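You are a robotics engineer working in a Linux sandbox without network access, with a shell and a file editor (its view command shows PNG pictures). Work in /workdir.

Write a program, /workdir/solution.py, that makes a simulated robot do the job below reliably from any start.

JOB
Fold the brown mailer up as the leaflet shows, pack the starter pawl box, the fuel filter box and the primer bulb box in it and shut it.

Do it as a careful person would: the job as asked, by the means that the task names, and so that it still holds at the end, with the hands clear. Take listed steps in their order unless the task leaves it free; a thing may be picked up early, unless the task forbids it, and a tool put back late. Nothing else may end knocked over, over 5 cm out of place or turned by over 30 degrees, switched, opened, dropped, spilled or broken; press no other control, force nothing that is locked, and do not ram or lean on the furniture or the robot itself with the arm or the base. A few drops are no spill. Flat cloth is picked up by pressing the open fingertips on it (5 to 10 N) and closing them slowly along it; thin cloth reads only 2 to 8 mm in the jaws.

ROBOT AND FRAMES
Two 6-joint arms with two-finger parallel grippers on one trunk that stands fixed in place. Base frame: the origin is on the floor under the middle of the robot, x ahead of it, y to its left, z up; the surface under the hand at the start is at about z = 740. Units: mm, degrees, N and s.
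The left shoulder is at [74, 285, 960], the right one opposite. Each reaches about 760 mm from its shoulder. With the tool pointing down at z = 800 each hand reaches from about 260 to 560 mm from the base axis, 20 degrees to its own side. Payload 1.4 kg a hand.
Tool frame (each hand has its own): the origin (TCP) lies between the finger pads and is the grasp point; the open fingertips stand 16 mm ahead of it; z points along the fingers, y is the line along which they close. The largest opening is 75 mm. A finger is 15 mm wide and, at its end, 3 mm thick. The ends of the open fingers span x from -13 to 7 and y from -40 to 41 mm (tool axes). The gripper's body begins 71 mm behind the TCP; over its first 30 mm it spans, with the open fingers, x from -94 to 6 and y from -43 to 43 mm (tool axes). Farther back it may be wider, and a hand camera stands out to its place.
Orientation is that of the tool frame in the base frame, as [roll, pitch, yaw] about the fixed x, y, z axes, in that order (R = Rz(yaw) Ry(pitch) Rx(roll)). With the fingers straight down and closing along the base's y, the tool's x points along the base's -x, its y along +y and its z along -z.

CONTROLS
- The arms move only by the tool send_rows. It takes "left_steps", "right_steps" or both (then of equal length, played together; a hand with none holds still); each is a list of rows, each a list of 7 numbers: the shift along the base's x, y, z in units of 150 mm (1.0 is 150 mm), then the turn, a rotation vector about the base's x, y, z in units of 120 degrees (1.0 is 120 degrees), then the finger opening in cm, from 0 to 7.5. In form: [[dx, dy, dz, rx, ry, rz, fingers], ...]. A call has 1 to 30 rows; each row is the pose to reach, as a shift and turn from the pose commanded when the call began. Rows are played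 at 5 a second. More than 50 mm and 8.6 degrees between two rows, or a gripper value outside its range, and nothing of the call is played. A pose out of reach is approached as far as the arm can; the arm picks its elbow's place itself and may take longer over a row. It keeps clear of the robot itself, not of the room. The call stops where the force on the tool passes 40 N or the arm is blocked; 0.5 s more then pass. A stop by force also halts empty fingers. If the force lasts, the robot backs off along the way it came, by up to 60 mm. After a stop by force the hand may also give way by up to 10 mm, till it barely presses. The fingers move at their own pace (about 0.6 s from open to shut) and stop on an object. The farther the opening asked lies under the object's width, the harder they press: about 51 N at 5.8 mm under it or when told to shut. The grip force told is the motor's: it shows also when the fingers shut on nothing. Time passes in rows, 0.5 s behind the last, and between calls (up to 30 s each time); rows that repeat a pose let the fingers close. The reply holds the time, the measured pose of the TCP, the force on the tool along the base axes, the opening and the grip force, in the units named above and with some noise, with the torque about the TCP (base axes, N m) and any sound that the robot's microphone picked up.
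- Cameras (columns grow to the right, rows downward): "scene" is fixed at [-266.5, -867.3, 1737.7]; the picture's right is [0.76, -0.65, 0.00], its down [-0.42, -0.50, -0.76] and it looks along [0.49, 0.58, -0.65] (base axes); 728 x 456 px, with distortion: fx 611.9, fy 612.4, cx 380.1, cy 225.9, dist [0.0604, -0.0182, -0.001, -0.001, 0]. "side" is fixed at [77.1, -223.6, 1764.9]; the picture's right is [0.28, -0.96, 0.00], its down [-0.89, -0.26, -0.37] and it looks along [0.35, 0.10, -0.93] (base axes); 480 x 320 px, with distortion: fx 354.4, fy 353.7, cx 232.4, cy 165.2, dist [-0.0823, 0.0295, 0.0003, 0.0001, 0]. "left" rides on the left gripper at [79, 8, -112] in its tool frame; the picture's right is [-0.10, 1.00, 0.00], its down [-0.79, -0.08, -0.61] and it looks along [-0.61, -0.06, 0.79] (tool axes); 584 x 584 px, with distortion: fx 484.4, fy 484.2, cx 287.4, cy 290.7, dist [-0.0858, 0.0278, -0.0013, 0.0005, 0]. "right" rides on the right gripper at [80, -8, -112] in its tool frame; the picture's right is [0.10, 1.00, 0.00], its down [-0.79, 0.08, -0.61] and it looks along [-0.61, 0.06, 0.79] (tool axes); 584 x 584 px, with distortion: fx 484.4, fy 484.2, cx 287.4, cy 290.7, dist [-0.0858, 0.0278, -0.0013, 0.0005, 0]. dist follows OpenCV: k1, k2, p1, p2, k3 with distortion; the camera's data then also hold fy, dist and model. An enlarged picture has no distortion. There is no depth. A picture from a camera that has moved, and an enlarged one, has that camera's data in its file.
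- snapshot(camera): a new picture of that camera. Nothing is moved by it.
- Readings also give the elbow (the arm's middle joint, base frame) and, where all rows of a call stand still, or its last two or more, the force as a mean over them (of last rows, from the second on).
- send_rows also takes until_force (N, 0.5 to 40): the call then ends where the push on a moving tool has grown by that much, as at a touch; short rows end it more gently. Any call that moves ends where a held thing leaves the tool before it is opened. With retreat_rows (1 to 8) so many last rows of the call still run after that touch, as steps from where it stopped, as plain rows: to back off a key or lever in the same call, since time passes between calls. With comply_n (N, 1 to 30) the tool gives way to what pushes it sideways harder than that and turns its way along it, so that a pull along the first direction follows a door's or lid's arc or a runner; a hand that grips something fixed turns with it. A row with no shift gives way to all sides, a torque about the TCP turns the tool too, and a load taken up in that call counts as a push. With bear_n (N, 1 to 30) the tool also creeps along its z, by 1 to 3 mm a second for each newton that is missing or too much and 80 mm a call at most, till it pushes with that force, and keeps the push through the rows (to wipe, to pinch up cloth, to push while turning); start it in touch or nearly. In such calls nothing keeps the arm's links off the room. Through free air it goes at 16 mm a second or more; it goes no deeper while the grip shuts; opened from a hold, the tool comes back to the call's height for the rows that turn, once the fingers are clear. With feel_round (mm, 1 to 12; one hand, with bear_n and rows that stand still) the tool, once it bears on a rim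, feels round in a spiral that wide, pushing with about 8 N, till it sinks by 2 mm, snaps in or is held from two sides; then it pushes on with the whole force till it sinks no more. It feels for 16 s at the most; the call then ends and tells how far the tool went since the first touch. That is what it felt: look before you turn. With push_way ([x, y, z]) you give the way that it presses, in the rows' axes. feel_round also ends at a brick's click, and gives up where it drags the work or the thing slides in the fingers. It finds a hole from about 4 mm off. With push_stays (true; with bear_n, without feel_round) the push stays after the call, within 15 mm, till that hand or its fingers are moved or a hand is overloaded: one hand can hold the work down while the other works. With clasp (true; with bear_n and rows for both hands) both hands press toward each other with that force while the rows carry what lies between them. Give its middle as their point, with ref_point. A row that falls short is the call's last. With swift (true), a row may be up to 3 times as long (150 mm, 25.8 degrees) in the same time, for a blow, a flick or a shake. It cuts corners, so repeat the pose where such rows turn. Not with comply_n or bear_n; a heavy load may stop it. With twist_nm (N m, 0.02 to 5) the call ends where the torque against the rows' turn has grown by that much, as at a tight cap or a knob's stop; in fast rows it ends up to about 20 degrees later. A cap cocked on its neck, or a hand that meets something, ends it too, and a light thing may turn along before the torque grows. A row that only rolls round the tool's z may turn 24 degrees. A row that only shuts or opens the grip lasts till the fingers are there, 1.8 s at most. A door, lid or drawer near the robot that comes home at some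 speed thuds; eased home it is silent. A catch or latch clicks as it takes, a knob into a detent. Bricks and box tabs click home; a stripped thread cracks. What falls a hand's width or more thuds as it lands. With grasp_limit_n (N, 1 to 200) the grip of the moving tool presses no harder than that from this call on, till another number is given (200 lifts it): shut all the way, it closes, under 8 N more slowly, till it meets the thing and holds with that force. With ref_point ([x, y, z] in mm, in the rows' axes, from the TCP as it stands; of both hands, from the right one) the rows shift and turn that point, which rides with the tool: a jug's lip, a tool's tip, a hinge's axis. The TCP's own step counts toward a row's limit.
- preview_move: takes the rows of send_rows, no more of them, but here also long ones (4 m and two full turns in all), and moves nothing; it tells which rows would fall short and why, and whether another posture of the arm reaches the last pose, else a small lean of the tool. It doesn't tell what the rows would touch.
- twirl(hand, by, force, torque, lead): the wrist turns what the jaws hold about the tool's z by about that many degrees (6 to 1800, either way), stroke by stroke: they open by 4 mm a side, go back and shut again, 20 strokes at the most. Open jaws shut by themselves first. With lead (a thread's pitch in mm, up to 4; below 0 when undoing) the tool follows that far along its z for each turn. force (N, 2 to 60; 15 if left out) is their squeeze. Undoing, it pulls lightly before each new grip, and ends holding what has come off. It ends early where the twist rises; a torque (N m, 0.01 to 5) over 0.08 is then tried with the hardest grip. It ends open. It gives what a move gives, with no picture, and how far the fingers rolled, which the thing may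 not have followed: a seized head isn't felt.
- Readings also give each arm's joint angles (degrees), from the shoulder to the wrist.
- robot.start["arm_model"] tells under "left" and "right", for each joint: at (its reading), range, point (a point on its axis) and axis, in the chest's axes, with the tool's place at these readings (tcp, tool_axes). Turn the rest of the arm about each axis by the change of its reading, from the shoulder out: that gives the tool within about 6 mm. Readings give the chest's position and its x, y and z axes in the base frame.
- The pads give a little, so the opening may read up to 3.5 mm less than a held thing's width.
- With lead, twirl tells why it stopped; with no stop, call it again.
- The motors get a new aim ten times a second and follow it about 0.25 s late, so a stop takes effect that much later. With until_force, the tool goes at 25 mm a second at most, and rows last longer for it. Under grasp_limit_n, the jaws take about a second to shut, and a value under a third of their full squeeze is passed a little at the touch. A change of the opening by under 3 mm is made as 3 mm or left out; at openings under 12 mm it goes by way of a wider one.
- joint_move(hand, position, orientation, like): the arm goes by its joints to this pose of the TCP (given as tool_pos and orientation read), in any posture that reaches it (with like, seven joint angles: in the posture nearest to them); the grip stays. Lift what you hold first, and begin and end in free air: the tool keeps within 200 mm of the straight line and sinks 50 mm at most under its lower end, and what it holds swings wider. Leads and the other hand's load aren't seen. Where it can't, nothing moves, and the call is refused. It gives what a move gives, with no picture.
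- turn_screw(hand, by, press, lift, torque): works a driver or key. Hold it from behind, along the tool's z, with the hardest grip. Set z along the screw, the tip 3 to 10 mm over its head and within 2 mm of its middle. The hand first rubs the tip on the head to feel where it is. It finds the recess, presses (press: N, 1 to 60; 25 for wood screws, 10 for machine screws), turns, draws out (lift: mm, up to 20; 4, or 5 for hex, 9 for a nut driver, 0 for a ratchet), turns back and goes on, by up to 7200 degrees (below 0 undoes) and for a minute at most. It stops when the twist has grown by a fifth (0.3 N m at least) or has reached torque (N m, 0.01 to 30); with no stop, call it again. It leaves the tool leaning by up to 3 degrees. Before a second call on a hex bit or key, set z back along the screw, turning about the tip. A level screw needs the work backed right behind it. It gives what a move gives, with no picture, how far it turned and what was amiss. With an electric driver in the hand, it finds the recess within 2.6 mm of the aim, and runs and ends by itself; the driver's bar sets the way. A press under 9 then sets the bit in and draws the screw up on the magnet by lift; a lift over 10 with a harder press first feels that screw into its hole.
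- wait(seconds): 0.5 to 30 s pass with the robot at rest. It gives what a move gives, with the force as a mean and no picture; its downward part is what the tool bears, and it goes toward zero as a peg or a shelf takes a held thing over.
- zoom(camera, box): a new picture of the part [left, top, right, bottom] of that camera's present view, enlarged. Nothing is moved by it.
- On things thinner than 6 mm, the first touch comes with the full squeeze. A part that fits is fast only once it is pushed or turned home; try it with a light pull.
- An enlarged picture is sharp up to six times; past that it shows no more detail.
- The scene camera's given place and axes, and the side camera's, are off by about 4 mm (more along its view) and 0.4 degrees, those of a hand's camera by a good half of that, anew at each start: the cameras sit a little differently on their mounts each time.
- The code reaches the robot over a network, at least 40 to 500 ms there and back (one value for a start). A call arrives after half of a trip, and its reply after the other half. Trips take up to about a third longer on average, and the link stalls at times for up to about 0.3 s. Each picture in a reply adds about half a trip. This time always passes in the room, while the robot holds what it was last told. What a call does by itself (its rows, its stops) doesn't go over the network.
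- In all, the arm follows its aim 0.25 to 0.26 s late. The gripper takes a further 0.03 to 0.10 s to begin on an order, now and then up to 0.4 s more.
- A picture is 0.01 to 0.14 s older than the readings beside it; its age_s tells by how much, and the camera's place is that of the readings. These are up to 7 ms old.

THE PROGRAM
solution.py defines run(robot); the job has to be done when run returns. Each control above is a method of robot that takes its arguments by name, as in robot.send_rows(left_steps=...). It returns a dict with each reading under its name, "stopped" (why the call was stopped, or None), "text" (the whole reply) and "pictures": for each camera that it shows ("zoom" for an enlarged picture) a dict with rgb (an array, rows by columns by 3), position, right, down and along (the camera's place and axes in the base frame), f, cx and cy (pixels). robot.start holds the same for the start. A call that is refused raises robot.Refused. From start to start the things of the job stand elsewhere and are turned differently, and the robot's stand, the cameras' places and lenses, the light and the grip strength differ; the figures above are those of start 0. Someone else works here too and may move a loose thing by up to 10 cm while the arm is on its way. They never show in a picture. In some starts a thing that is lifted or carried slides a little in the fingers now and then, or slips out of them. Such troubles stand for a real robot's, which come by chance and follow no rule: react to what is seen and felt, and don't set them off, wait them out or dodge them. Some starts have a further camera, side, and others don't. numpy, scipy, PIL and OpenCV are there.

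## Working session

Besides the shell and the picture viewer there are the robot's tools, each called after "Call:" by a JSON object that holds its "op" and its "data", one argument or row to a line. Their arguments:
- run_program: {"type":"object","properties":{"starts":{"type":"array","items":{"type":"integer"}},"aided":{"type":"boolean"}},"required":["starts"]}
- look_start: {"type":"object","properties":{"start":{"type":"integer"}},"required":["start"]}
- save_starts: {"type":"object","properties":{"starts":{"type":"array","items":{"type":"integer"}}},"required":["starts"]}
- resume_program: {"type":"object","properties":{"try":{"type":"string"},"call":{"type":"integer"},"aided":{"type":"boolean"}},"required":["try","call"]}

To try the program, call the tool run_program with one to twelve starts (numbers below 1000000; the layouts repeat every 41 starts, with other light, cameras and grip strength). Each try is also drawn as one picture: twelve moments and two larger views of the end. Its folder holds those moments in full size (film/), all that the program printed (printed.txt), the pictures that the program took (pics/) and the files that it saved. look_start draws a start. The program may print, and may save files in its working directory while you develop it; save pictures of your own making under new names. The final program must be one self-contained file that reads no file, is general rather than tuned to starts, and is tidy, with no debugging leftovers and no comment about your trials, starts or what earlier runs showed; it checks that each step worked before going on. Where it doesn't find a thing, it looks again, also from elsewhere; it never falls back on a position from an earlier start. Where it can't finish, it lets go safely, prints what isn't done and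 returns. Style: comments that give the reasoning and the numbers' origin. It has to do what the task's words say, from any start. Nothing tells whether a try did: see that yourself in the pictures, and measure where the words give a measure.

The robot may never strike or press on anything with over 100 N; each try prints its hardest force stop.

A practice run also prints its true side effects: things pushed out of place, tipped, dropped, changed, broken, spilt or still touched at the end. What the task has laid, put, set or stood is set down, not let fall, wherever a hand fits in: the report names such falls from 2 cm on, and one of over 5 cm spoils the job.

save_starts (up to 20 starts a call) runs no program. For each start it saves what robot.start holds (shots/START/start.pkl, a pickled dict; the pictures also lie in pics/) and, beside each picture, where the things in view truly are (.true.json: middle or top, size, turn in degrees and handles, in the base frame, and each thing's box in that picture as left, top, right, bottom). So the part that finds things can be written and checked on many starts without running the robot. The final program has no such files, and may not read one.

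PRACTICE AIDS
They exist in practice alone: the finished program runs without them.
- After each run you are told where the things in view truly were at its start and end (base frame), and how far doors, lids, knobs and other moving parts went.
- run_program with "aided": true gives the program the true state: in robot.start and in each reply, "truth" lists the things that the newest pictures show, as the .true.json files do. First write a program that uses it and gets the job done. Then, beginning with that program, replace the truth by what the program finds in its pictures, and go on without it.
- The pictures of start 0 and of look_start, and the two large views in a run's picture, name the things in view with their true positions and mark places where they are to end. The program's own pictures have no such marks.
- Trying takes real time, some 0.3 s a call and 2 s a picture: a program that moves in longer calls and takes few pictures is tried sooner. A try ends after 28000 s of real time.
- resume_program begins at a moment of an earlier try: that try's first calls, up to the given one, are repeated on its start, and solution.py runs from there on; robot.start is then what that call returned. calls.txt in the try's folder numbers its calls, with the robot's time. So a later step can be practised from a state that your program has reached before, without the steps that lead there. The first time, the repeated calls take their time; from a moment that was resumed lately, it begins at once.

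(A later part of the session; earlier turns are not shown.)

View /workdir/runs/002_start0/pics/001_zoom.png

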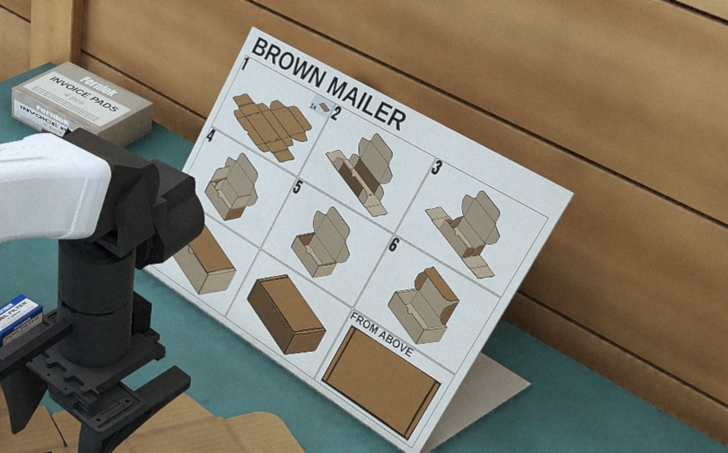

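View /workdir/runs/002_start0/pics/002_zoom.png

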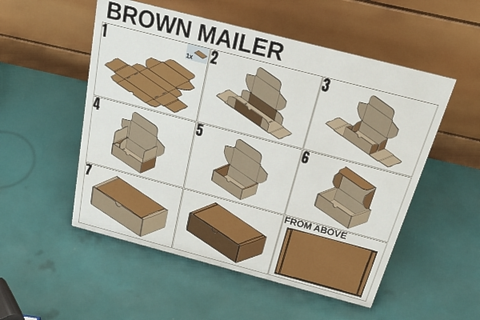

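View /workdir/runs/002_start0/film.png

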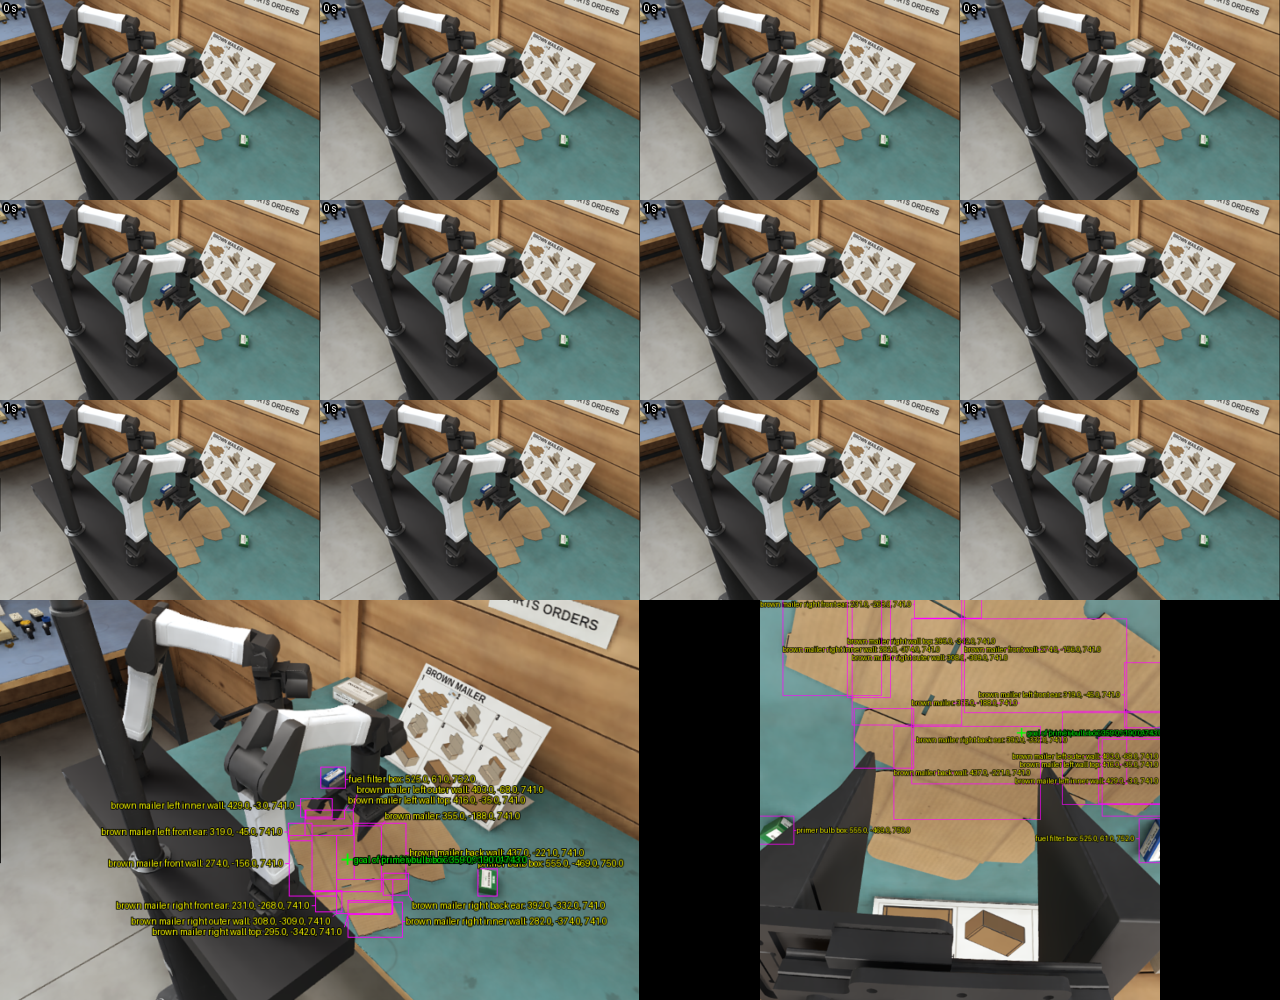

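```bash
cd /workdir; cat > /tmp/a.py <<'EOF'
import pickle, json, numpy as np, cv2, glob
ims=[]
for i in range(20):
    s=pickle.load(open(f'shots/{i}/start.pkl','rb'))
    th={}
    for f in glob.glob(f'shots/{i}/pics/*.true.json'):
        for t in json.load(open(f))['things']: th[t['name']]=t
    print(i, list(s['pictures'].keys()), s['left_tool_pos'], s['right_tool_pos'], s['chest position'], s['pictures']['scene']['position'], s['pictures']['scene']['rgb'].shape, s['pictures']['left']['rgb'].shape)
    for n,t in th.items():
        if 'size' in t: print('    ',n,t.get('centre',t.get('top')),t['size'],t['yaw'])
    ims.append(s['pictures']['scene']['rgb'])
print(s['pictures']['scene'].keys())
for k in range(0,20,6):
    sub=[cv2.resize(x,(728,456)) for x in ims[k:k+6]]
    while len(sub)<6: sub.append(sub[0]*0)
    m=np.vstack([np.hstack(sub[j:j+2]) for j in range(0,6,2)])
    cv2.imwrite(f'/tmp/m{k}.png',m[:,:,::-1])
EOF
python3 /tmp/a.py
```

```text
0 ['scene', 'right', 'left', 'side'] [273.1, 26.9, 980.7] [287.3, -268.4, 951.1] [0.1, 0.2, 960.1] [-266.5 -867.3 1737.7] (456, 728, 3) (584, 584, 3)
     brown mailer [355.0, -188.0, 741.0] [196.0, 113.0, 3.0] -112.0
     starter pawl box [293.0, 105.0, 751.0] [85.0, 26.0, 22.0] -110.0
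     brown mailer inside [359.0, -190.0, 743.0] [152.0, 86.0] -112.0
     fuel filter box [525.0, 61.0, 752.0] [70.0, 34.0, 24.0] 7.0
     primer bulb box [555.0, -469.0, 750.0] [60.0, 40.0, 20.0] -143.0
1 ['scene', 'right', 'left', 'side'] [267.8, 52.6, 953.5] [316.8, -234.3, 952.7] [0.1, 0.0, 960.1] [ 359.1  684.7 1362.7] (456, 728, 3) (584, 584, 3)
     brown mailer [434.0, -120.0, 741.0] [196.0, 113.0, 3.0] -112.0
     starter pawl box [461.0, 239.0, 751.0] [85.0, 26.0, 22.0] -129.0
     brown mailer inside [438.0, -122.0, 743.0] [152.0, 86.0] -112.0
     fuel filter box [360.0, 203.0, 752.0] [70.0, 34.0, 24.0] -105.0
     primer bulb box [481.0, -471.0, 750.0] [60.0, 40.0, 20.0] 18.0
2 ['scene', 'right', 'left', 'side'] [306.4, 131.3, 973.7] [294.0, -157.5, 990.2] [-0.0, -0.1, 960.0] [  87.7 -764.7 1488.5] (456, 728, 3) (584, 584, 3)
     brown mailer [376.0, -56.0, 741.0] [196.0, 113.0, 3.0] 164.0
     starter pawl box [261.0, 216.0, 751.0] [85.0, 26.0, 22.0] 105.0
     brown mailer inside [375.0, -60.0, 743.0] [152.0, 86.0] 164.0
     fuel filter box [390.0, 234.0, 752.0] [70.0, 34.0, 24.0] -103.0
     primer bulb box [212.0, -384.0, 750.0] [60.0, 40.0, 20.0] -133.0
3 ['scene', 'right', 'left', 'side'] [326.8, 81.9, 953.1] [214.2, -501.9, 1024.9] [-0.1, 0.1, 960.0] [ 255.8 -633.4 1679.9] (456, 728, 3) (584, 584, 3)
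     brown mailer [440.0, -225.0, 741.0] [196.0, 113.0, 3.0] -58.0
     starter pawl box [491.0, 197.0, 751.0] [85.0, 26.0, 22.0] -70.0
     brown mailer inside [443.0, -223.0, 743.0] [152.0, 86.0] -58.0
     fuel filter box [394.0, 303.0, 752.0] [70.0, 34.0, 24.0] -64.0
     primer bulb box [600.0, -518.0, 750.0] [60.0, 40.0, 20.0] -67.0
4 ['scene', 'right', 'left', 'side'] [306.9, 377.4, 949.0] [322.2, -282.9, 991.2] [-0.1, -0.2, 960.1] [ 651.5  434.6 1680.2] (456, 728, 3) (584, 584, 3)
     brown mailer [269.0, -171.0, 741.0] [196.0, 113.0, 3.0] -102.0
     starter pawl box [410.0, 63.0, 751.0] [85.0, 26.0, 22.0] -111.0
     brown mailer inside [273.0, -172.0, 743.0] [152.0, 86.0] -102.0
     fuel filter box [283.0, 246.0, 752.0] [70.0, 34.0, 24.0] 57.0
     primer bulb box [463.0, -578.0, 750.0] [60.0, 40.0, 20.0] 18.0
5 ['scene', 'right', 'left', 'side'] [264.0, 79.1, 1021.1] [333.5, -210.8, 951.9] [-0.1, -0.1, 959.9] [ 228.   612.4 1389.8] (456, 728, 3) (584, 584, 3)
     brown mailer [361.0, -79.0, 741.0] [196.0, 113.0, 3.0] -127.0
     starter pawl box [651.0, 85.0, 751.0] [85.0, 26.0, 22.0] -15.0
     brown mailer inside [364.0, -82.0, 743.0] [152.0, 86.0] -127.0
     fuel filter box [286.0, 221.0, 752.0] [70.0, 34.0, 24.0] -111.0
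     primer bulb box [522.0, -359.0, 750.0] [60.0, 40.0, 20.0] 24.0
6 ['scene', 'right', 'left', 'side'] [273.8, -31.2, 955.1] [289.7, -327.6, 992.8] [-0.0, -0.2, 959.8] [ 777.4 -146.9 1631.8] (456, 728, 3) (584, 584, 3)
     brown mailer [401.0, -264.0, 741.0] [196.0, 113.0, 3.0] 46.0
     starter pawl box [326.0, 58.0, 751.0] [85.0, 26.0, 22.0] -97.0
     brown mailer inside [398.0, -262.0, 743.0] [152.0, 86.0] 46.0
     fuel filter box [486.0, 42.0, 752.0] [70.0, 34.0, 24.0] -88.0
     primer bulb box [3.0, -571.0, 750.0] [60.0, 40.0, 20.0] 76.0
7 ['scene', 'right', 'left', 'side'] [302.3, 146.6, 979.4] [299.6, -146.1, 1005.6] [0.1, 0.2, 959.9] [ 325.1 -747.3 1525.5] (456, 728, 3) (584, 584, 3)
     brown mailer [443.0, 27.0, 741.0] [196.0, 113.0, 3.0] -122.0
     starter pawl box [673.0, 148.0, 751.0] [85.0, 26.0, 22.0] -107.0
     brown mailer inside [446.0, 25.0, 743.0] [152.0, 86.0] -122.0
     fuel filter box [668.0, 280.0, 752.0] [70.0, 34.0, 24.0] 132.0
     primer bulb box [401.0, -428.0, 750.0] [60.0, 40.0, 20.0] -128.0
8 ['scene', 'right', 'left', 'side'] [315.6, 98.7, 953.4] [286.2, -171.0, 1016.6] [-0.1, -0.1, 960.0] [ 211.7 -808.5 1425.2] (456, 728, 3) (584, 584, 3)
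     brown mailer [503.0, -150.0, 741.0] [196.0, 113.0, 3.0] 73.0
     starter pawl box [501.0, 184.0, 751.0] [85.0, 26.0, 22.0] -128.0
     brown mailer inside [500.0, -148.0, 743.0] [152.0, 86.0] 73.0
     fuel filter box [410.0, 218.0, 752.0] [70.0, 34.0, 24.0] -85.0
     primer bulb box [381.0, -434.0, 750.0] [60.0, 40.0, 20.0] -176.0
9 ['scene', 'right', 'left', 'side'] [268.0, 37.2, 955.0] [308.3, -246.9, 1019.6] [-0.1, -0.0, 960.0] [ 618.3  877.6 1739.1] (456, 728, 3) (584, 584, 3)
     brown mailer [442.0, -167.0, 741.0] [196.0, 113.0, 3.0] 81.0
     starter pawl box [240.0, 219.0, 751.0] [85.0, 26.0, 22.0] 115.0
     brown mailer inside [438.0, -166.0, 743.0] [152.0, 86.0] 81.0
     fuel filter box [538.0, 249.0, 752.0] [70.0, 34.0, 24.0] -26.0
     primer bulb box [330.0, -476.0, 750.0] [60.0, 40.0, 20.0] 30.0
10 ['scene', 'right', 'left', 'side'] [344.4, 234.8, 973.9] [268.8, -54.7, 1005.8] [0.1, -0.0, 959.9] [ 119.9 -666.8 1406.7] (456, 728, 3) (584, 584, 3)
     brown mailer [510.0, 74.0, 741.0] [196.0, 113.0, 3.0] 70.0
     starter pawl box [399.0, 372.0, 751.0] [85.0, 26.0, 22.0] -46.0
     brown mailer inside [507.0, 76.0, 743.0] [152.0, 86.0] 70.0
     fuel filter box [286.0, 340.0, 752.0] [70.0, 34.0, 24.0] -58.0
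     primer bulb box [257.0, -258.0, 750.0] [60.0, 40.0, 20.0] -77.0
11 ['scene', 'right', 'left', 'side'] [357.6, 479.5, 953.0] [369.0, -229.4, 953.2] [0.0, 0.0, 960.2] [ -76.  -985.2 1542.1] (456, 728, 3) (584, 584, 3)
     brown mailer [428.0, -149.0, 741.0] [196.0, 113.0, 3.0] -49.0
     starter pawl box [504.0, 232.0, 751.0] [85.0, 26.0, 22.0] -22.0
     brown mailer inside [431.0, -146.0, 743.0] [152.0, 86.0] -49.0
     fuel filter box [690.0, 108.0, 752.0] [70.0, 34.0, 24.0] 56.0
     primer bulb box [656.0, -369.0, 750.0] [60.0, 40.0, 20.0] 124.0
12 ['scene', 'right', 'left', 'side'] [357.0, 167.4, 953.2] [309.8, -121.5, 953.0] [0.0, -0.1, 959.9] [ 196.8 -841.6 1376.1] (456, 728, 3) (584, 584, 3)
     brown mailer [382.0, -94.0, 741.0] [196.0, 113.0, 3.0] -35.0
     starter pawl box [292.0, 168.0, 751.0] [85.0, 26.0, 22.0] -72.0
     brown mailer inside [384.0, -91.0, 743.0] [152.0, 86.0] -35.0
     fuel filter box [390.0, 296.0, 752.0] [70.0, 34.0, 24.0] 65.0
     primer bulb box [468.0, -318.0, 750.0] [60.0, 40.0, 20.0] 77.0
13 ['scene', 'right', 'left', 'side'] [297.2, 156.5, 1009.6] [346.0, -190.9, 953.5] [0.1, 0.0, 960.0] [   93.1 -1014.2  1682.6] (456, 728, 3) (584, 584, 3)
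     brown mailer [468.0, -19.0, 741.0] [196.0, 113.0, 3.0] 152.0
     starter pawl box [395.0, 284.0, 751.0] [85.0, 26.0, 22.0] -44.0
     brown mailer inside [466.0, -23.0, 743.0] [152.0, 86.0] 152.0
     fuel filter box [686.0, 136.0, 752.0] [70.0, 34.0, 24.0] 36.0
     primer bulb box [471.0, -382.0, 750.0] [60.0, 40.0, 20.0] 39.0
14 ['scene', 'right', 'left', 'side'] [303.6, 146.4, 1016.0] [360.1, -160.0, 952.5] [0.3, -0.1, 959.9] [  -14.8 -1008.6  1631.2] (456, 728, 3) (584, 584, 3)
     brown mailer [367.0, -37.0, 741.0] [196.0, 113.0, 3.0] -107.0
     starter pawl box [370.0, 252.0, 751.0] [85.0, 26.0, 22.0] -119.0
     brown mailer inside [371.0, -39.0, 743.0] [152.0, 86.0] -107.0
     fuel filter box [599.0, 109.0, 752.0] [70.0, 34.0, 24.0] 109.0
     primer bulb box [275.0, -325.0, 750.0] [60.0, 40.0, 20.0] 48.0
15 ['scene', 'right', 'left', 'side'] [274.3, 19.2, 954.2] [257.3, -298.4, 1015.6] [-0.2, -0.0, 959.9] [  -62.3 -1005.1  1820.4] (456, 728, 3) (584, 584, 3)
     brown mailer [431.0, -254.0, 741.0] [196.0, 113.0, 3.0] 39.0
     starter pawl box [351.0, 126.0, 751.0] [85.0, 26.0, 22.0] -63.0
     brown mailer inside [428.0, -250.0, 743.0] [152.0, 86.0] 39.0
     fuel filter box [488.0, 141.0, 752.0] [70.0, 34.0, 24.0] 70.0
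     primer bulb box [435.0, -601.0, 750.0] [60.0, 40.0, 20.0] -74.0
16 ['scene', 'right', 'left', 'side'] [296.9, 258.6, 987.8] [273.5, -40.5, 953.2] [-0.2, 0.1, 960.0] [ 815.1 -417.9 1676. ] (456, 728, 3) (584, 584, 3)
     brown mailer [407.0, 54.0, 741.0] [196.0, 113.0, 3.0] -63.0
     starter pawl box [263.0, 379.0, 751.0] [85.0, 26.0, 22.0] 56.0
     brown mailer inside [411.0, 56.0, 743.0] [152.0, 86.0] -63.0
     fuel filter box [509.0, 362.0, 752.0] [70.0, 34.0, 24.0] -143.0
     primer bulb box [317.0, -345.0, 750.0] [60.0, 40.0, 20.0] -48.0
17 ['scene', 'right', 'left', 'side'] [324.5, 74.4, 954.3] [329.9, -217.4, 953.2] [0.1, 0.1, 959.9] [  164.8 -1422.6  1883. ] (456, 728, 3) (584, 584, 3)
     brown mailer [445.0, -143.0, 741.0] [196.0, 113.0, 3.0] -128.0
     starter pawl box [528.0, 149.0, 751.0] [85.0, 26.0, 22.0] -51.0
     brown mailer inside [449.0, -146.0, 743.0] [152.0, 86.0] -128.0
     fuel filter box [366.0, 172.0, 752.0] [70.0, 34.0, 24.0] 65.0
     primer bulb box [595.0, -429.0, 750.0] [60.0, 40.0, 20.0] 17.0
18 ['scene', 'right', 'left', 'side'] [305.2, 133.7, 992.4] [313.0, -114.8, 988.8] [-0.0, -0.1, 960.1] [ 286.6  668.4 1528.8] (456, 728, 3) (584, 584, 3)
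     brown mailer [348.0, -12.0, 741.0] [196.0, 113.0, 3.0] -135.0
     starter pawl box [457.0, 363.0, 751.0] [85.0, 26.0, 22.0] 74.0
     brown mailer inside [351.0, -15.0, 743.0] [152.0, 86.0] -135.0
     fuel filter box [422.0, 223.0, 752.0] [70.0, 34.0, 24.0] 72.0
     primer bulb box [389.0, -325.0, 750.0] [60.0, 40.0, 20.0] 36.0
19 ['scene', 'right', 'left', 'side'] [242.8, 489.6, 984.4] [313.2, -116.2, 988.1] [0.0, -0.1, 959.9] [ 800.6 -441.3 1666. ] (456, 728, 3) (584, 584, 3)
     brown mailer [396.0, 21.0, 741.0] [196.0, 113.0, 3.0] -69.0
     starter pawl box [591.0, 289.0, 751.0] [85.0, 26.0, 22.0] 116.0
     brown mailer inside [400.0, 22.0, 743.0] [152.0, 86.0] -69.0
     fuel filter box [448.0, 266.0, 752.0] [70.0, 34.0, 24.0] 152.0
     primer bulb box [362.0, -325.0, 750.0] [60.0, 40.0, 20.0] 146.0
dict_keys(['position', 'right', 'down', 'along', 'f', 'cx', 'cy', 'fy', 'dist', 'model', 'age_s', 'rgb'])
```

View /tmp/m0.png

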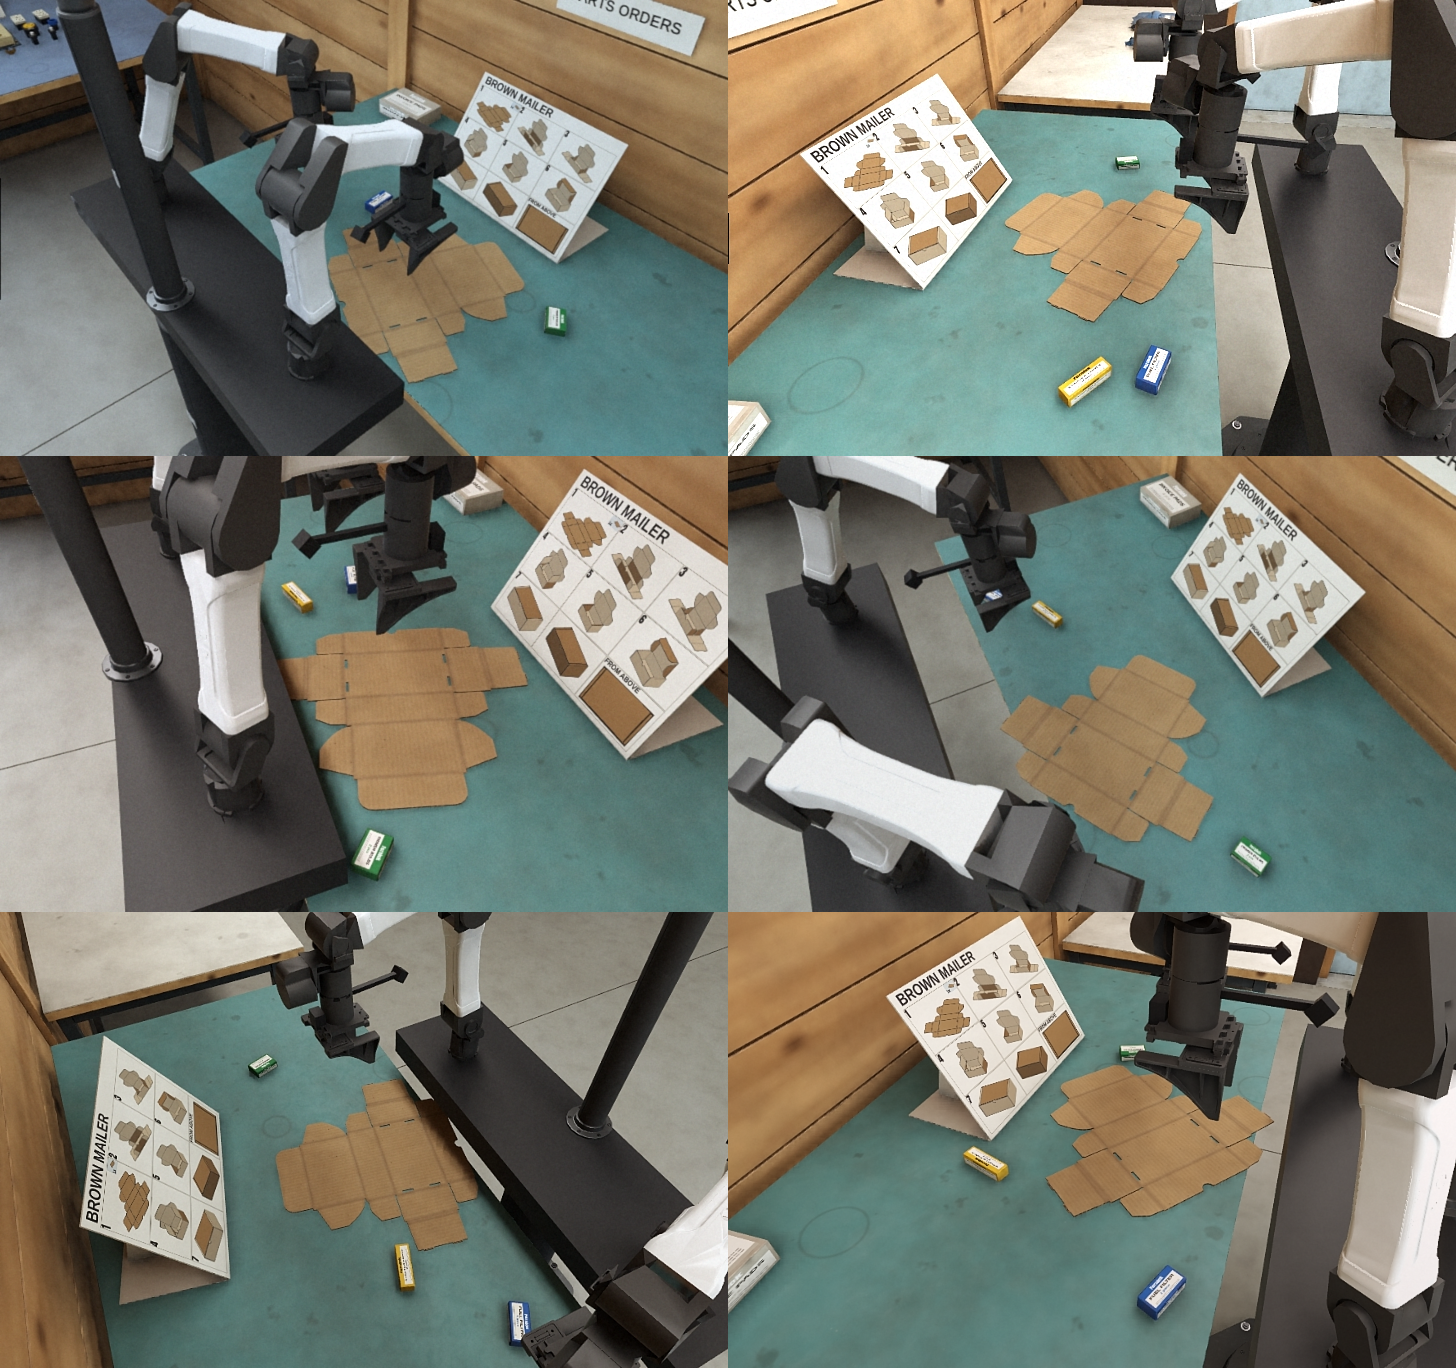

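View /tmp/m6.png

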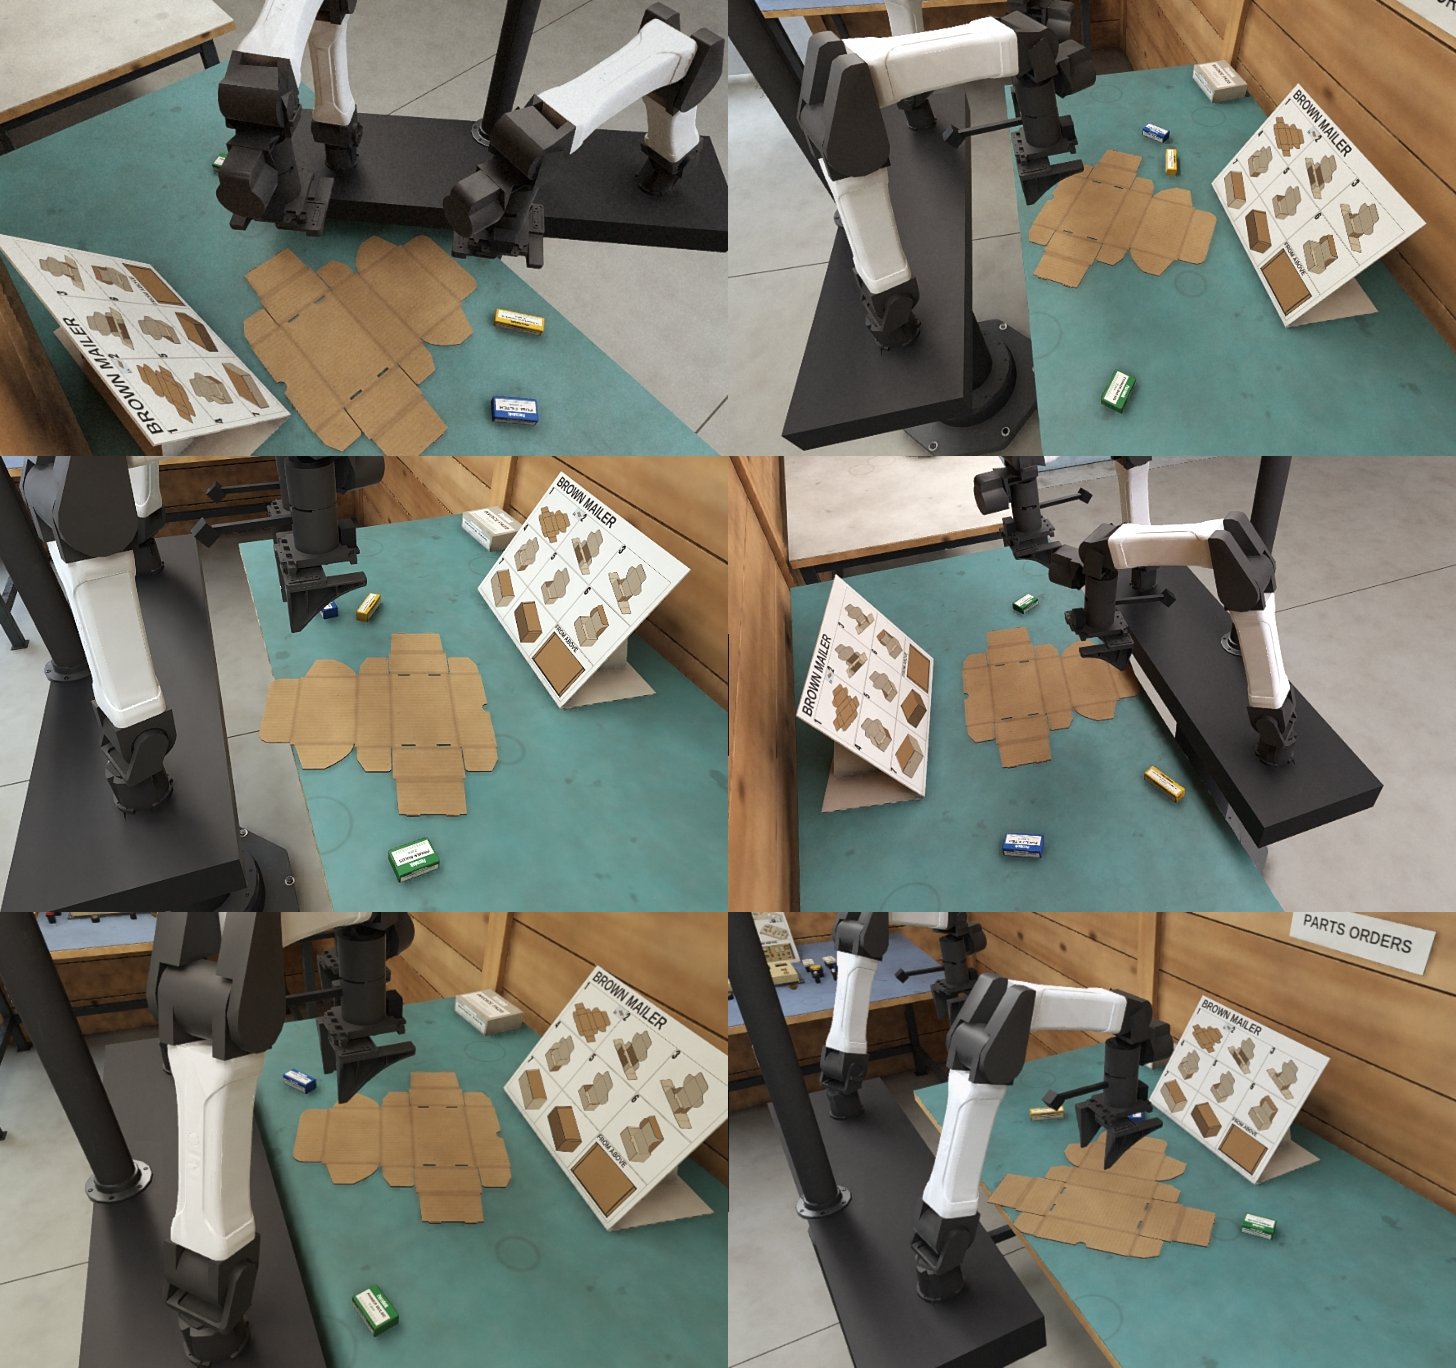

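View /tmp/m12.png

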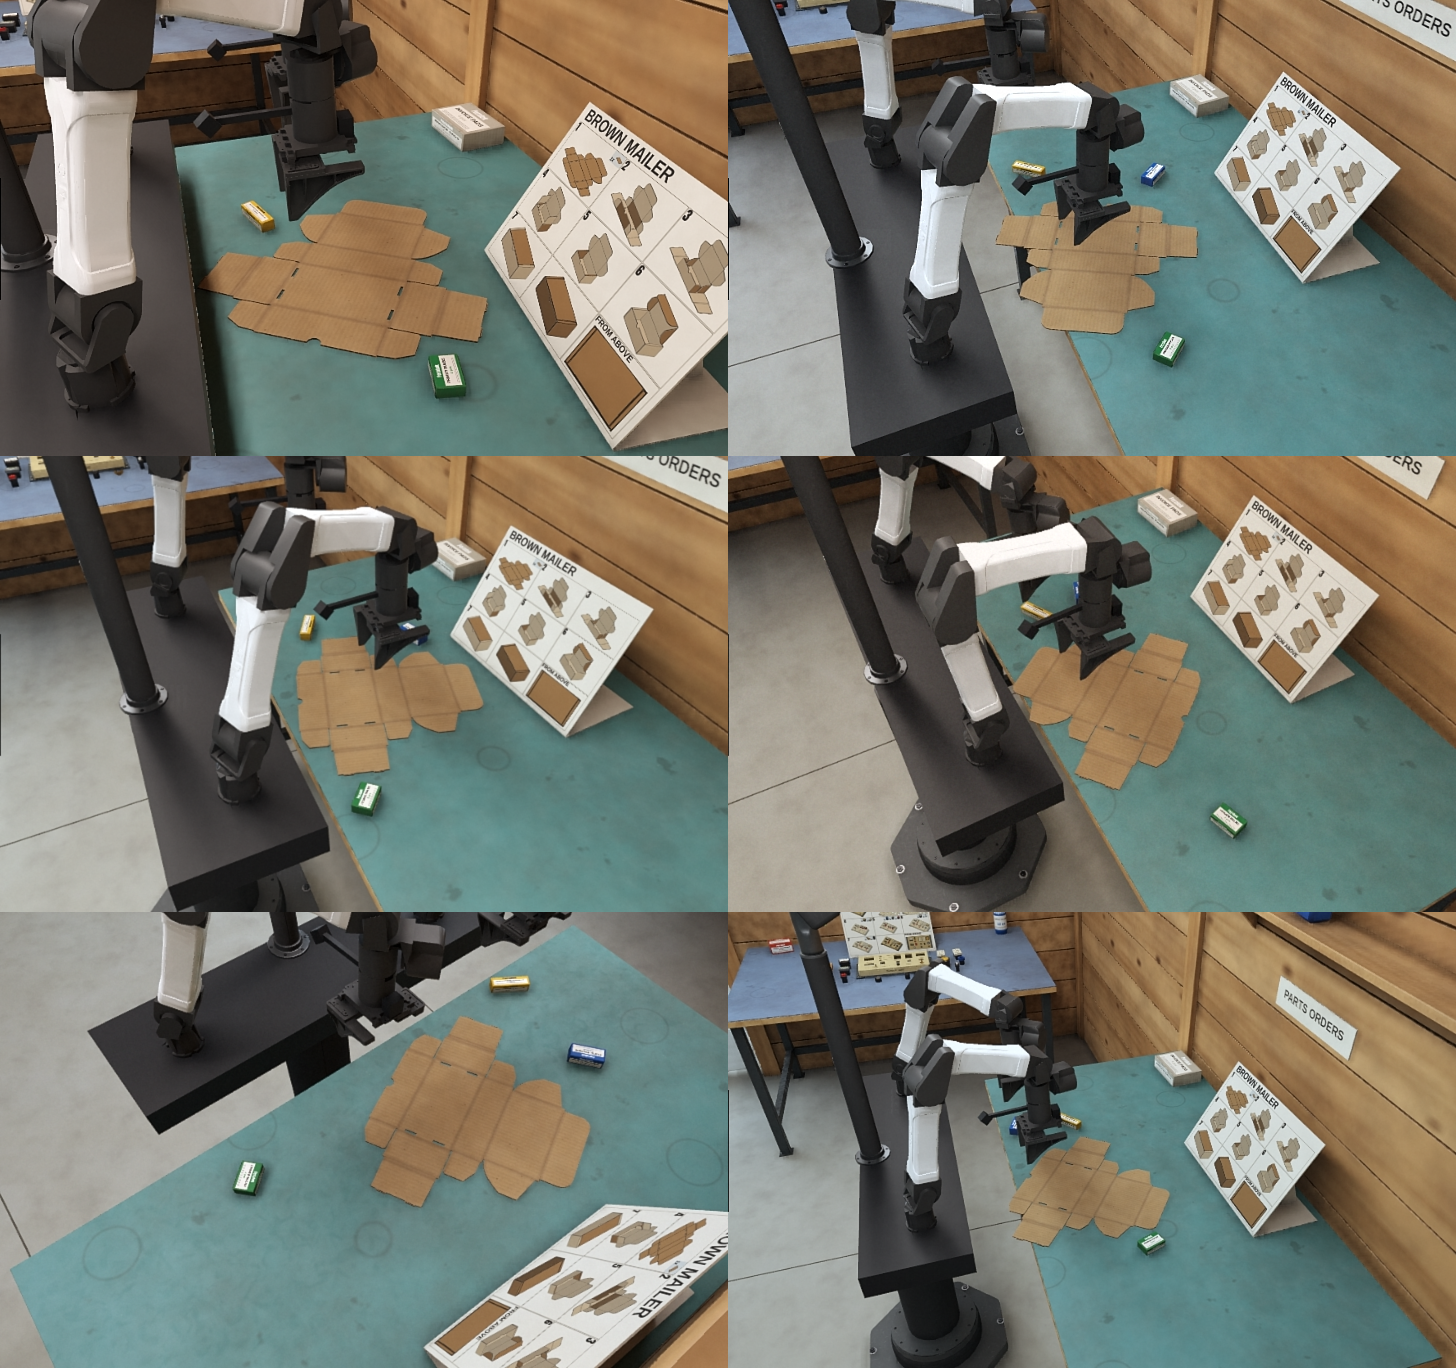

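```bash
cd /workdir; cat > solution.py <<'EOF'
import numpy as np, json
def run(robot):
    P=robot.start['pictures']['scene']
    # panels on start 2
    for b in ([530,40,630,130],[580,60,680,150],[640,90,728,180],[510,80,600,160],[550,105,640,195],[600,140,700,230],[485,110,575,200],[520,150,610,240],[560,190,670,300]):
        r = robot.zoom(camera='scene', box=b)
EOF
```

```text
(no output)
```

Call:
{"op": "run_program", "data": {
  "starts": [2]
}}

```text
start 2: the program ran to its end; ended at 5 s after 9 calls; force stops 0; side effects: none; picture: runs/003_start2/film.png
truly, at the start (base frame, mm): brown mailer middle [376.0, -56.0, 741.0], turned 164.0 degrees; starter pawl box middle [261.0, 216.0, 751.0], turned 105.0 degrees; brown mailer inside top [375.0, -60.0, 743.0], turned 164.0 degrees; fuel filter box middle [390.0, 234.0, 752.0], turned -103.0 degrees; primer bulb box middle [212.0, -384.0, 750.0], turned -133.0 degrees; brown mailer right front ear middle [285.0, 60.0, 741.0], turned to -0.0 degrees (shut 90.0, open 0.0); brown mailer back wall middle [352.0, -141.0, 741.0], turned to -0.0 degrees (shut 90.0, open 0.0); brown mailer lid middle [328.0, -224.0, 741.0], turned to -0.0 degrees (shut 90.0, open 0.0); brown mailer right back ear middle [237.0, -106.0, 741.0], turned to 0.0 degrees (shut 90.0, open 0.0); brown mailer right lid wing middle [222.0, -194.0, 741.0], turned to 0.0 degrees (shut 90.0, open 0.0); brown mailer front wall middle [400.0, 28.0, 741.0], turned to 0.0 degrees (shut 90.0, open 0.0); brown mailer right outer wall middle [251.0, -20.0, 741.0], turned to -0.0 degrees (shut 90.0, open 0.0); brown mailer tuck flap middle [305.0, -303.0, 741.0], turned to -0.0 degrees (shut 90.0, open 0.0); brown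 mailer right wall top middle [217.0, -11.0, 741.0], turned to 0.0 degrees (shut 90.0, open 0.0); brown mailer right inner wall middle [185.0, -1.0, 741.0], turned to 0.0 degrees (shut 90.0, open 0.0); brown mailer left lid wing middle [434.0, -255.0, 741.0], turned to 0.0 degrees (shut 90.0, open 0.0)
truly, at the end (base frame, mm): brown mailer middle [376.0, -56.0, 741.0], turned 164.0 degrees; starter pawl box middle [261.0, 216.0, 751.0], turned 105.0 degrees; brown mailer inside top [375.0, -60.0, 743.0], turned 164.0 degrees; fuel filter box middle [390.0, 234.0, 752.0], turned -103.0 degrees; primer bulb box middle [212.0, -384.0, 750.0], turned -133.0 degrees; brown mailer right front ear middle [285.0, 60.0, 741.0], turned to -0.0 degrees (shut 90.0, open 0.0); brown mailer back wall middle [352.0, -141.0, 741.0], turned to -0.0 degrees (shut 90.0, open 0.0); brown mailer lid middle [328.0, -224.0, 741.0], turned to -0.0 degrees (shut 90.0, open 0.0); brown mailer right back ear middle [237.0, -106.0, 741.0], turned to 0.0 degrees (shut 90.0, open 0.0); brown mailer right lid wing middle [222.0, -194.0, 741.0], turned to 0.0 degrees (shut 90.0, open 0.0); brown mailer front wall middle [400.0, 28.0, 741.0], turned to 0.0 degrees (shut 90.0, open 0.0); brown mailer right outer wall middle [251.0, -20.0, 741.0], turned to -0.0 degrees (shut 90.0, open 0.0); brown mailer tuck flap middle [305.0, -303.0, 741.0], turned to -0.0 degrees (shut 90.0, open 0.0); brown mailer right wall top middle [217.0, -11.0, 741.0], turned to 0.0 degrees (shut 90.0, open 0.0); brown mailer right inner wall middle [185.0, -1.0, 741.0], turned to 0.0 degrees (shut 90.0, open 0.0); brown mailer left lid wing middle [434.0, -255.0, 741.0], turned to 0.0 degrees (shut 90.0, open 0.0)
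truly, parts that move: brown mailer right front ear turns from 90 (shut) to 0 (open) degrees: -0 at the start, -0 to -0 on the way, -0 at the end; brown mailer back wall turns from 90 (shut) to 0 (open) degrees: -0 at the start, -0 to -0 on the way, -0 at the end; brown mailer lid turns from 90 (shut) to 0 (open) degrees: -0 at the start, -0 to -0 on the way, -0 at the end; brown mailer right back ear turns from 90 (shut) to 0 (open) degrees: 0 at the start, 0 to 0 on the way, 0 at the end; brown mailer right lid wing turns from 90 (shut) to 0 (open) degrees: 0 at the start, 0 to 0 on the way, 0 at the end; brown mailer front wall turns from 90 (shut) to 0 (open) degrees: 0 at the start, 0 to 0 on the way, 0 at the end; brown mailer right outer wall turns from 90 (shut) to 0 (open) degrees: -0 at the start, -0 to -0 on the way, -0 at the end; brown mailer tuck flap turns from 90 (shut) to 0 (open) degrees: -0 at the start, -0 to -0 on the way, -0 at the end
```

```bash
cd /workdir; cat > /tmp/a.py <<'EOF'
import cv2, numpy as np
ims=[cv2.imread(f'runs/003_start2/pics/{i:03d}_zoom.png') for i in range(1,10)]
print([x.shape for x in ims])
ims=[cv2.resize(x,(480,456)) for x in ims]
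cv2.imwrite('/tmp/p.png',np.vstack([np.hstack(ims[j:j+3]) for j in (0,3,6)]))
import json,glob
th={}
for f in glob.glob('shots/2/pics/*.true.json'):
    for t in json.load(open(f))['things']: th[t['name']]=t
for t in th.values(): t.pop('box',0); print(t)
EOF
python3 /tmp/a.py
```

```text
[(453, 728, 3), (453, 728, 3), (453, 728, 3), (453, 728, 3), (453, 728, 3), (453, 728, 3), (453, 728, 3), (453, 728, 3), (453, 728, 3)]
{'name': 'brown mailer', 'centre': [376.0, -56.0, 741.0], 'size': [196.0, 113.0, 3.0], 'yaw': 164.0, 'tilt': 0, 'foot_top_z': [740.0, 743.0]}
{'name': 'starter pawl box', 'centre': [261.0, 216.0, 751.0], 'size': [85.0, 26.0, 22.0], 'yaw': 105.0, 'tilt': 0, 'foot_top_z': [740.0, 762.0]}
{'name': 'brown mailer inside', 'top': [375.0, -60.0, 743.0], 'size': [152.0, 86.0], 'yaw': 164.0}
{'name': 'fuel filter box', 'centre': [390.0, 234.0, 752.0], 'size': [70.0, 34.0, 24.0], 'yaw': -103.0, 'tilt': 0, 'foot_top_z': [740.0, 764.0]}
{'name': 'primer bulb box', 'centre': [212.0, -384.0, 750.0], 'size': [60.0, 40.0, 20.0], 'yaw': -133.0, 'tilt': 0, 'foot_top_z': [740.0, 760.0]}
{'name': 'brown mailer right front ear', 'centre': [285.0, 60.0, 741.0], 'handles': [[265.0, 62.0, 741.0]], 'moves': 'turns', 'axis': [0.28, 0.96, 0.0], 'pivot': [309.0, 55.0, 741.0], 'now': -0.0, 'shut_open': [90.0, 0.0]}
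{'name': 'brown mailer back wall', 'centre': [352.0, -141.0, 741.0], 'moves': 'turns', 'axis': [-0.96, 0.28, 0.0], 'pivot': [360.0, -111.0, 741.0], 'now': -0.0, 'shut_open': [90.0, 0.0]}
{'name': 'brown mailer lid', 'centre': [328.0, -224.0, 741.0], 'moves': 'turns', 'axis': [-0.96, 0.28, 0.0], 'pivot': [343.0, -171.0, 741.0], 'now': -0.0, 'shut_open': [90.0, 0.0]}
{'name': 'brown mailer right back ear', 'centre': [237.0, -106.0, 741.0], 'handles': [[219.0, -97.0, 741.0]], 'moves': 'turns', 'axis': [0.28, 0.96, 0.0], 'pivot': [260.0, -115.0, 741.0], 'now': 0.0, 'shut_open': [90.0, 0.0]}
{'name': 'brown mailer right lid wing', 'centre': [222.0, -194.0, 741.0], 'handles': [[197.0, -198.0, 741.0]], 'moves': 'turns', 'axis': [0.28, 0.96, 0.0], 'pivot': [245.0, -198.0, 741.0], 'now': 0.0, 'shut_open': [90.0, 0.0]}
{'name': 'brown mailer front wall', 'centre': [400.0, 28.0, 741.0], 'moves': 'turns', 'axis': [0.96, -0.28, 0.0], 'pivot': [392.0, -2.0, 741.0], 'now': 0.0, 'shut_open': [90.0, 0.0]}
{'name': 'brown mailer right outer wall', 'centre': [251.0, -20.0, 741.0], 'moves': 'turns', 'axis': [0.28, 0.96, 0.0], 'pivot': [281.0, -29.0, 741.0], 'now': -0.0, 'shut_open': [90.0, 0.0]}
{'name': 'brown mailer tuck flap', 'centre': [305.0, -303.0, 741.0], 'handles': [[299.0, -323.0, 741.0]], 'moves': 'turns', 'axis': [-0.96, 0.28, 0.0], 'pivot': [313.0, -276.0, 741.0], 'now': -0.0, 'shut_open': [90.0, 0.0]}
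{'name': 'brown mailer right wall top', 'centre': [217.0, -11.0, 741.0], 'moves': 'turns', 'axis': [0.28, 0.96, 0.0], 'pivot': [221.0, -12.0, 741.0], 'now': 0.0, 'shut_open': [90.0, 0.0]}
{'name': 'brown mailer right inner wall', 'centre': [185.0, -1.0, 741.0], 'handles': [[162.0, 5.0, 741.0]], 'moves': 'turns', 'axis': [0.28, 0.96, 0.0], 'pivot': [214.0, -10.0, 741.0], 'now': 0.0, 'shut_open': [90.0, 0.0]}
{'name': 'brown mailer left lid wing', 'centre': [434.0, -255.0, 741.0], 'handles': [[452.0, -272.0, 741.0]], 'moves': 'turns', 'axis': [-0.28, -0.96, 0.0], 'pivot': [412.0, -246.0, 741.0], 'now': 0.0, 'shut_open': [90.0, 0.0]}
```

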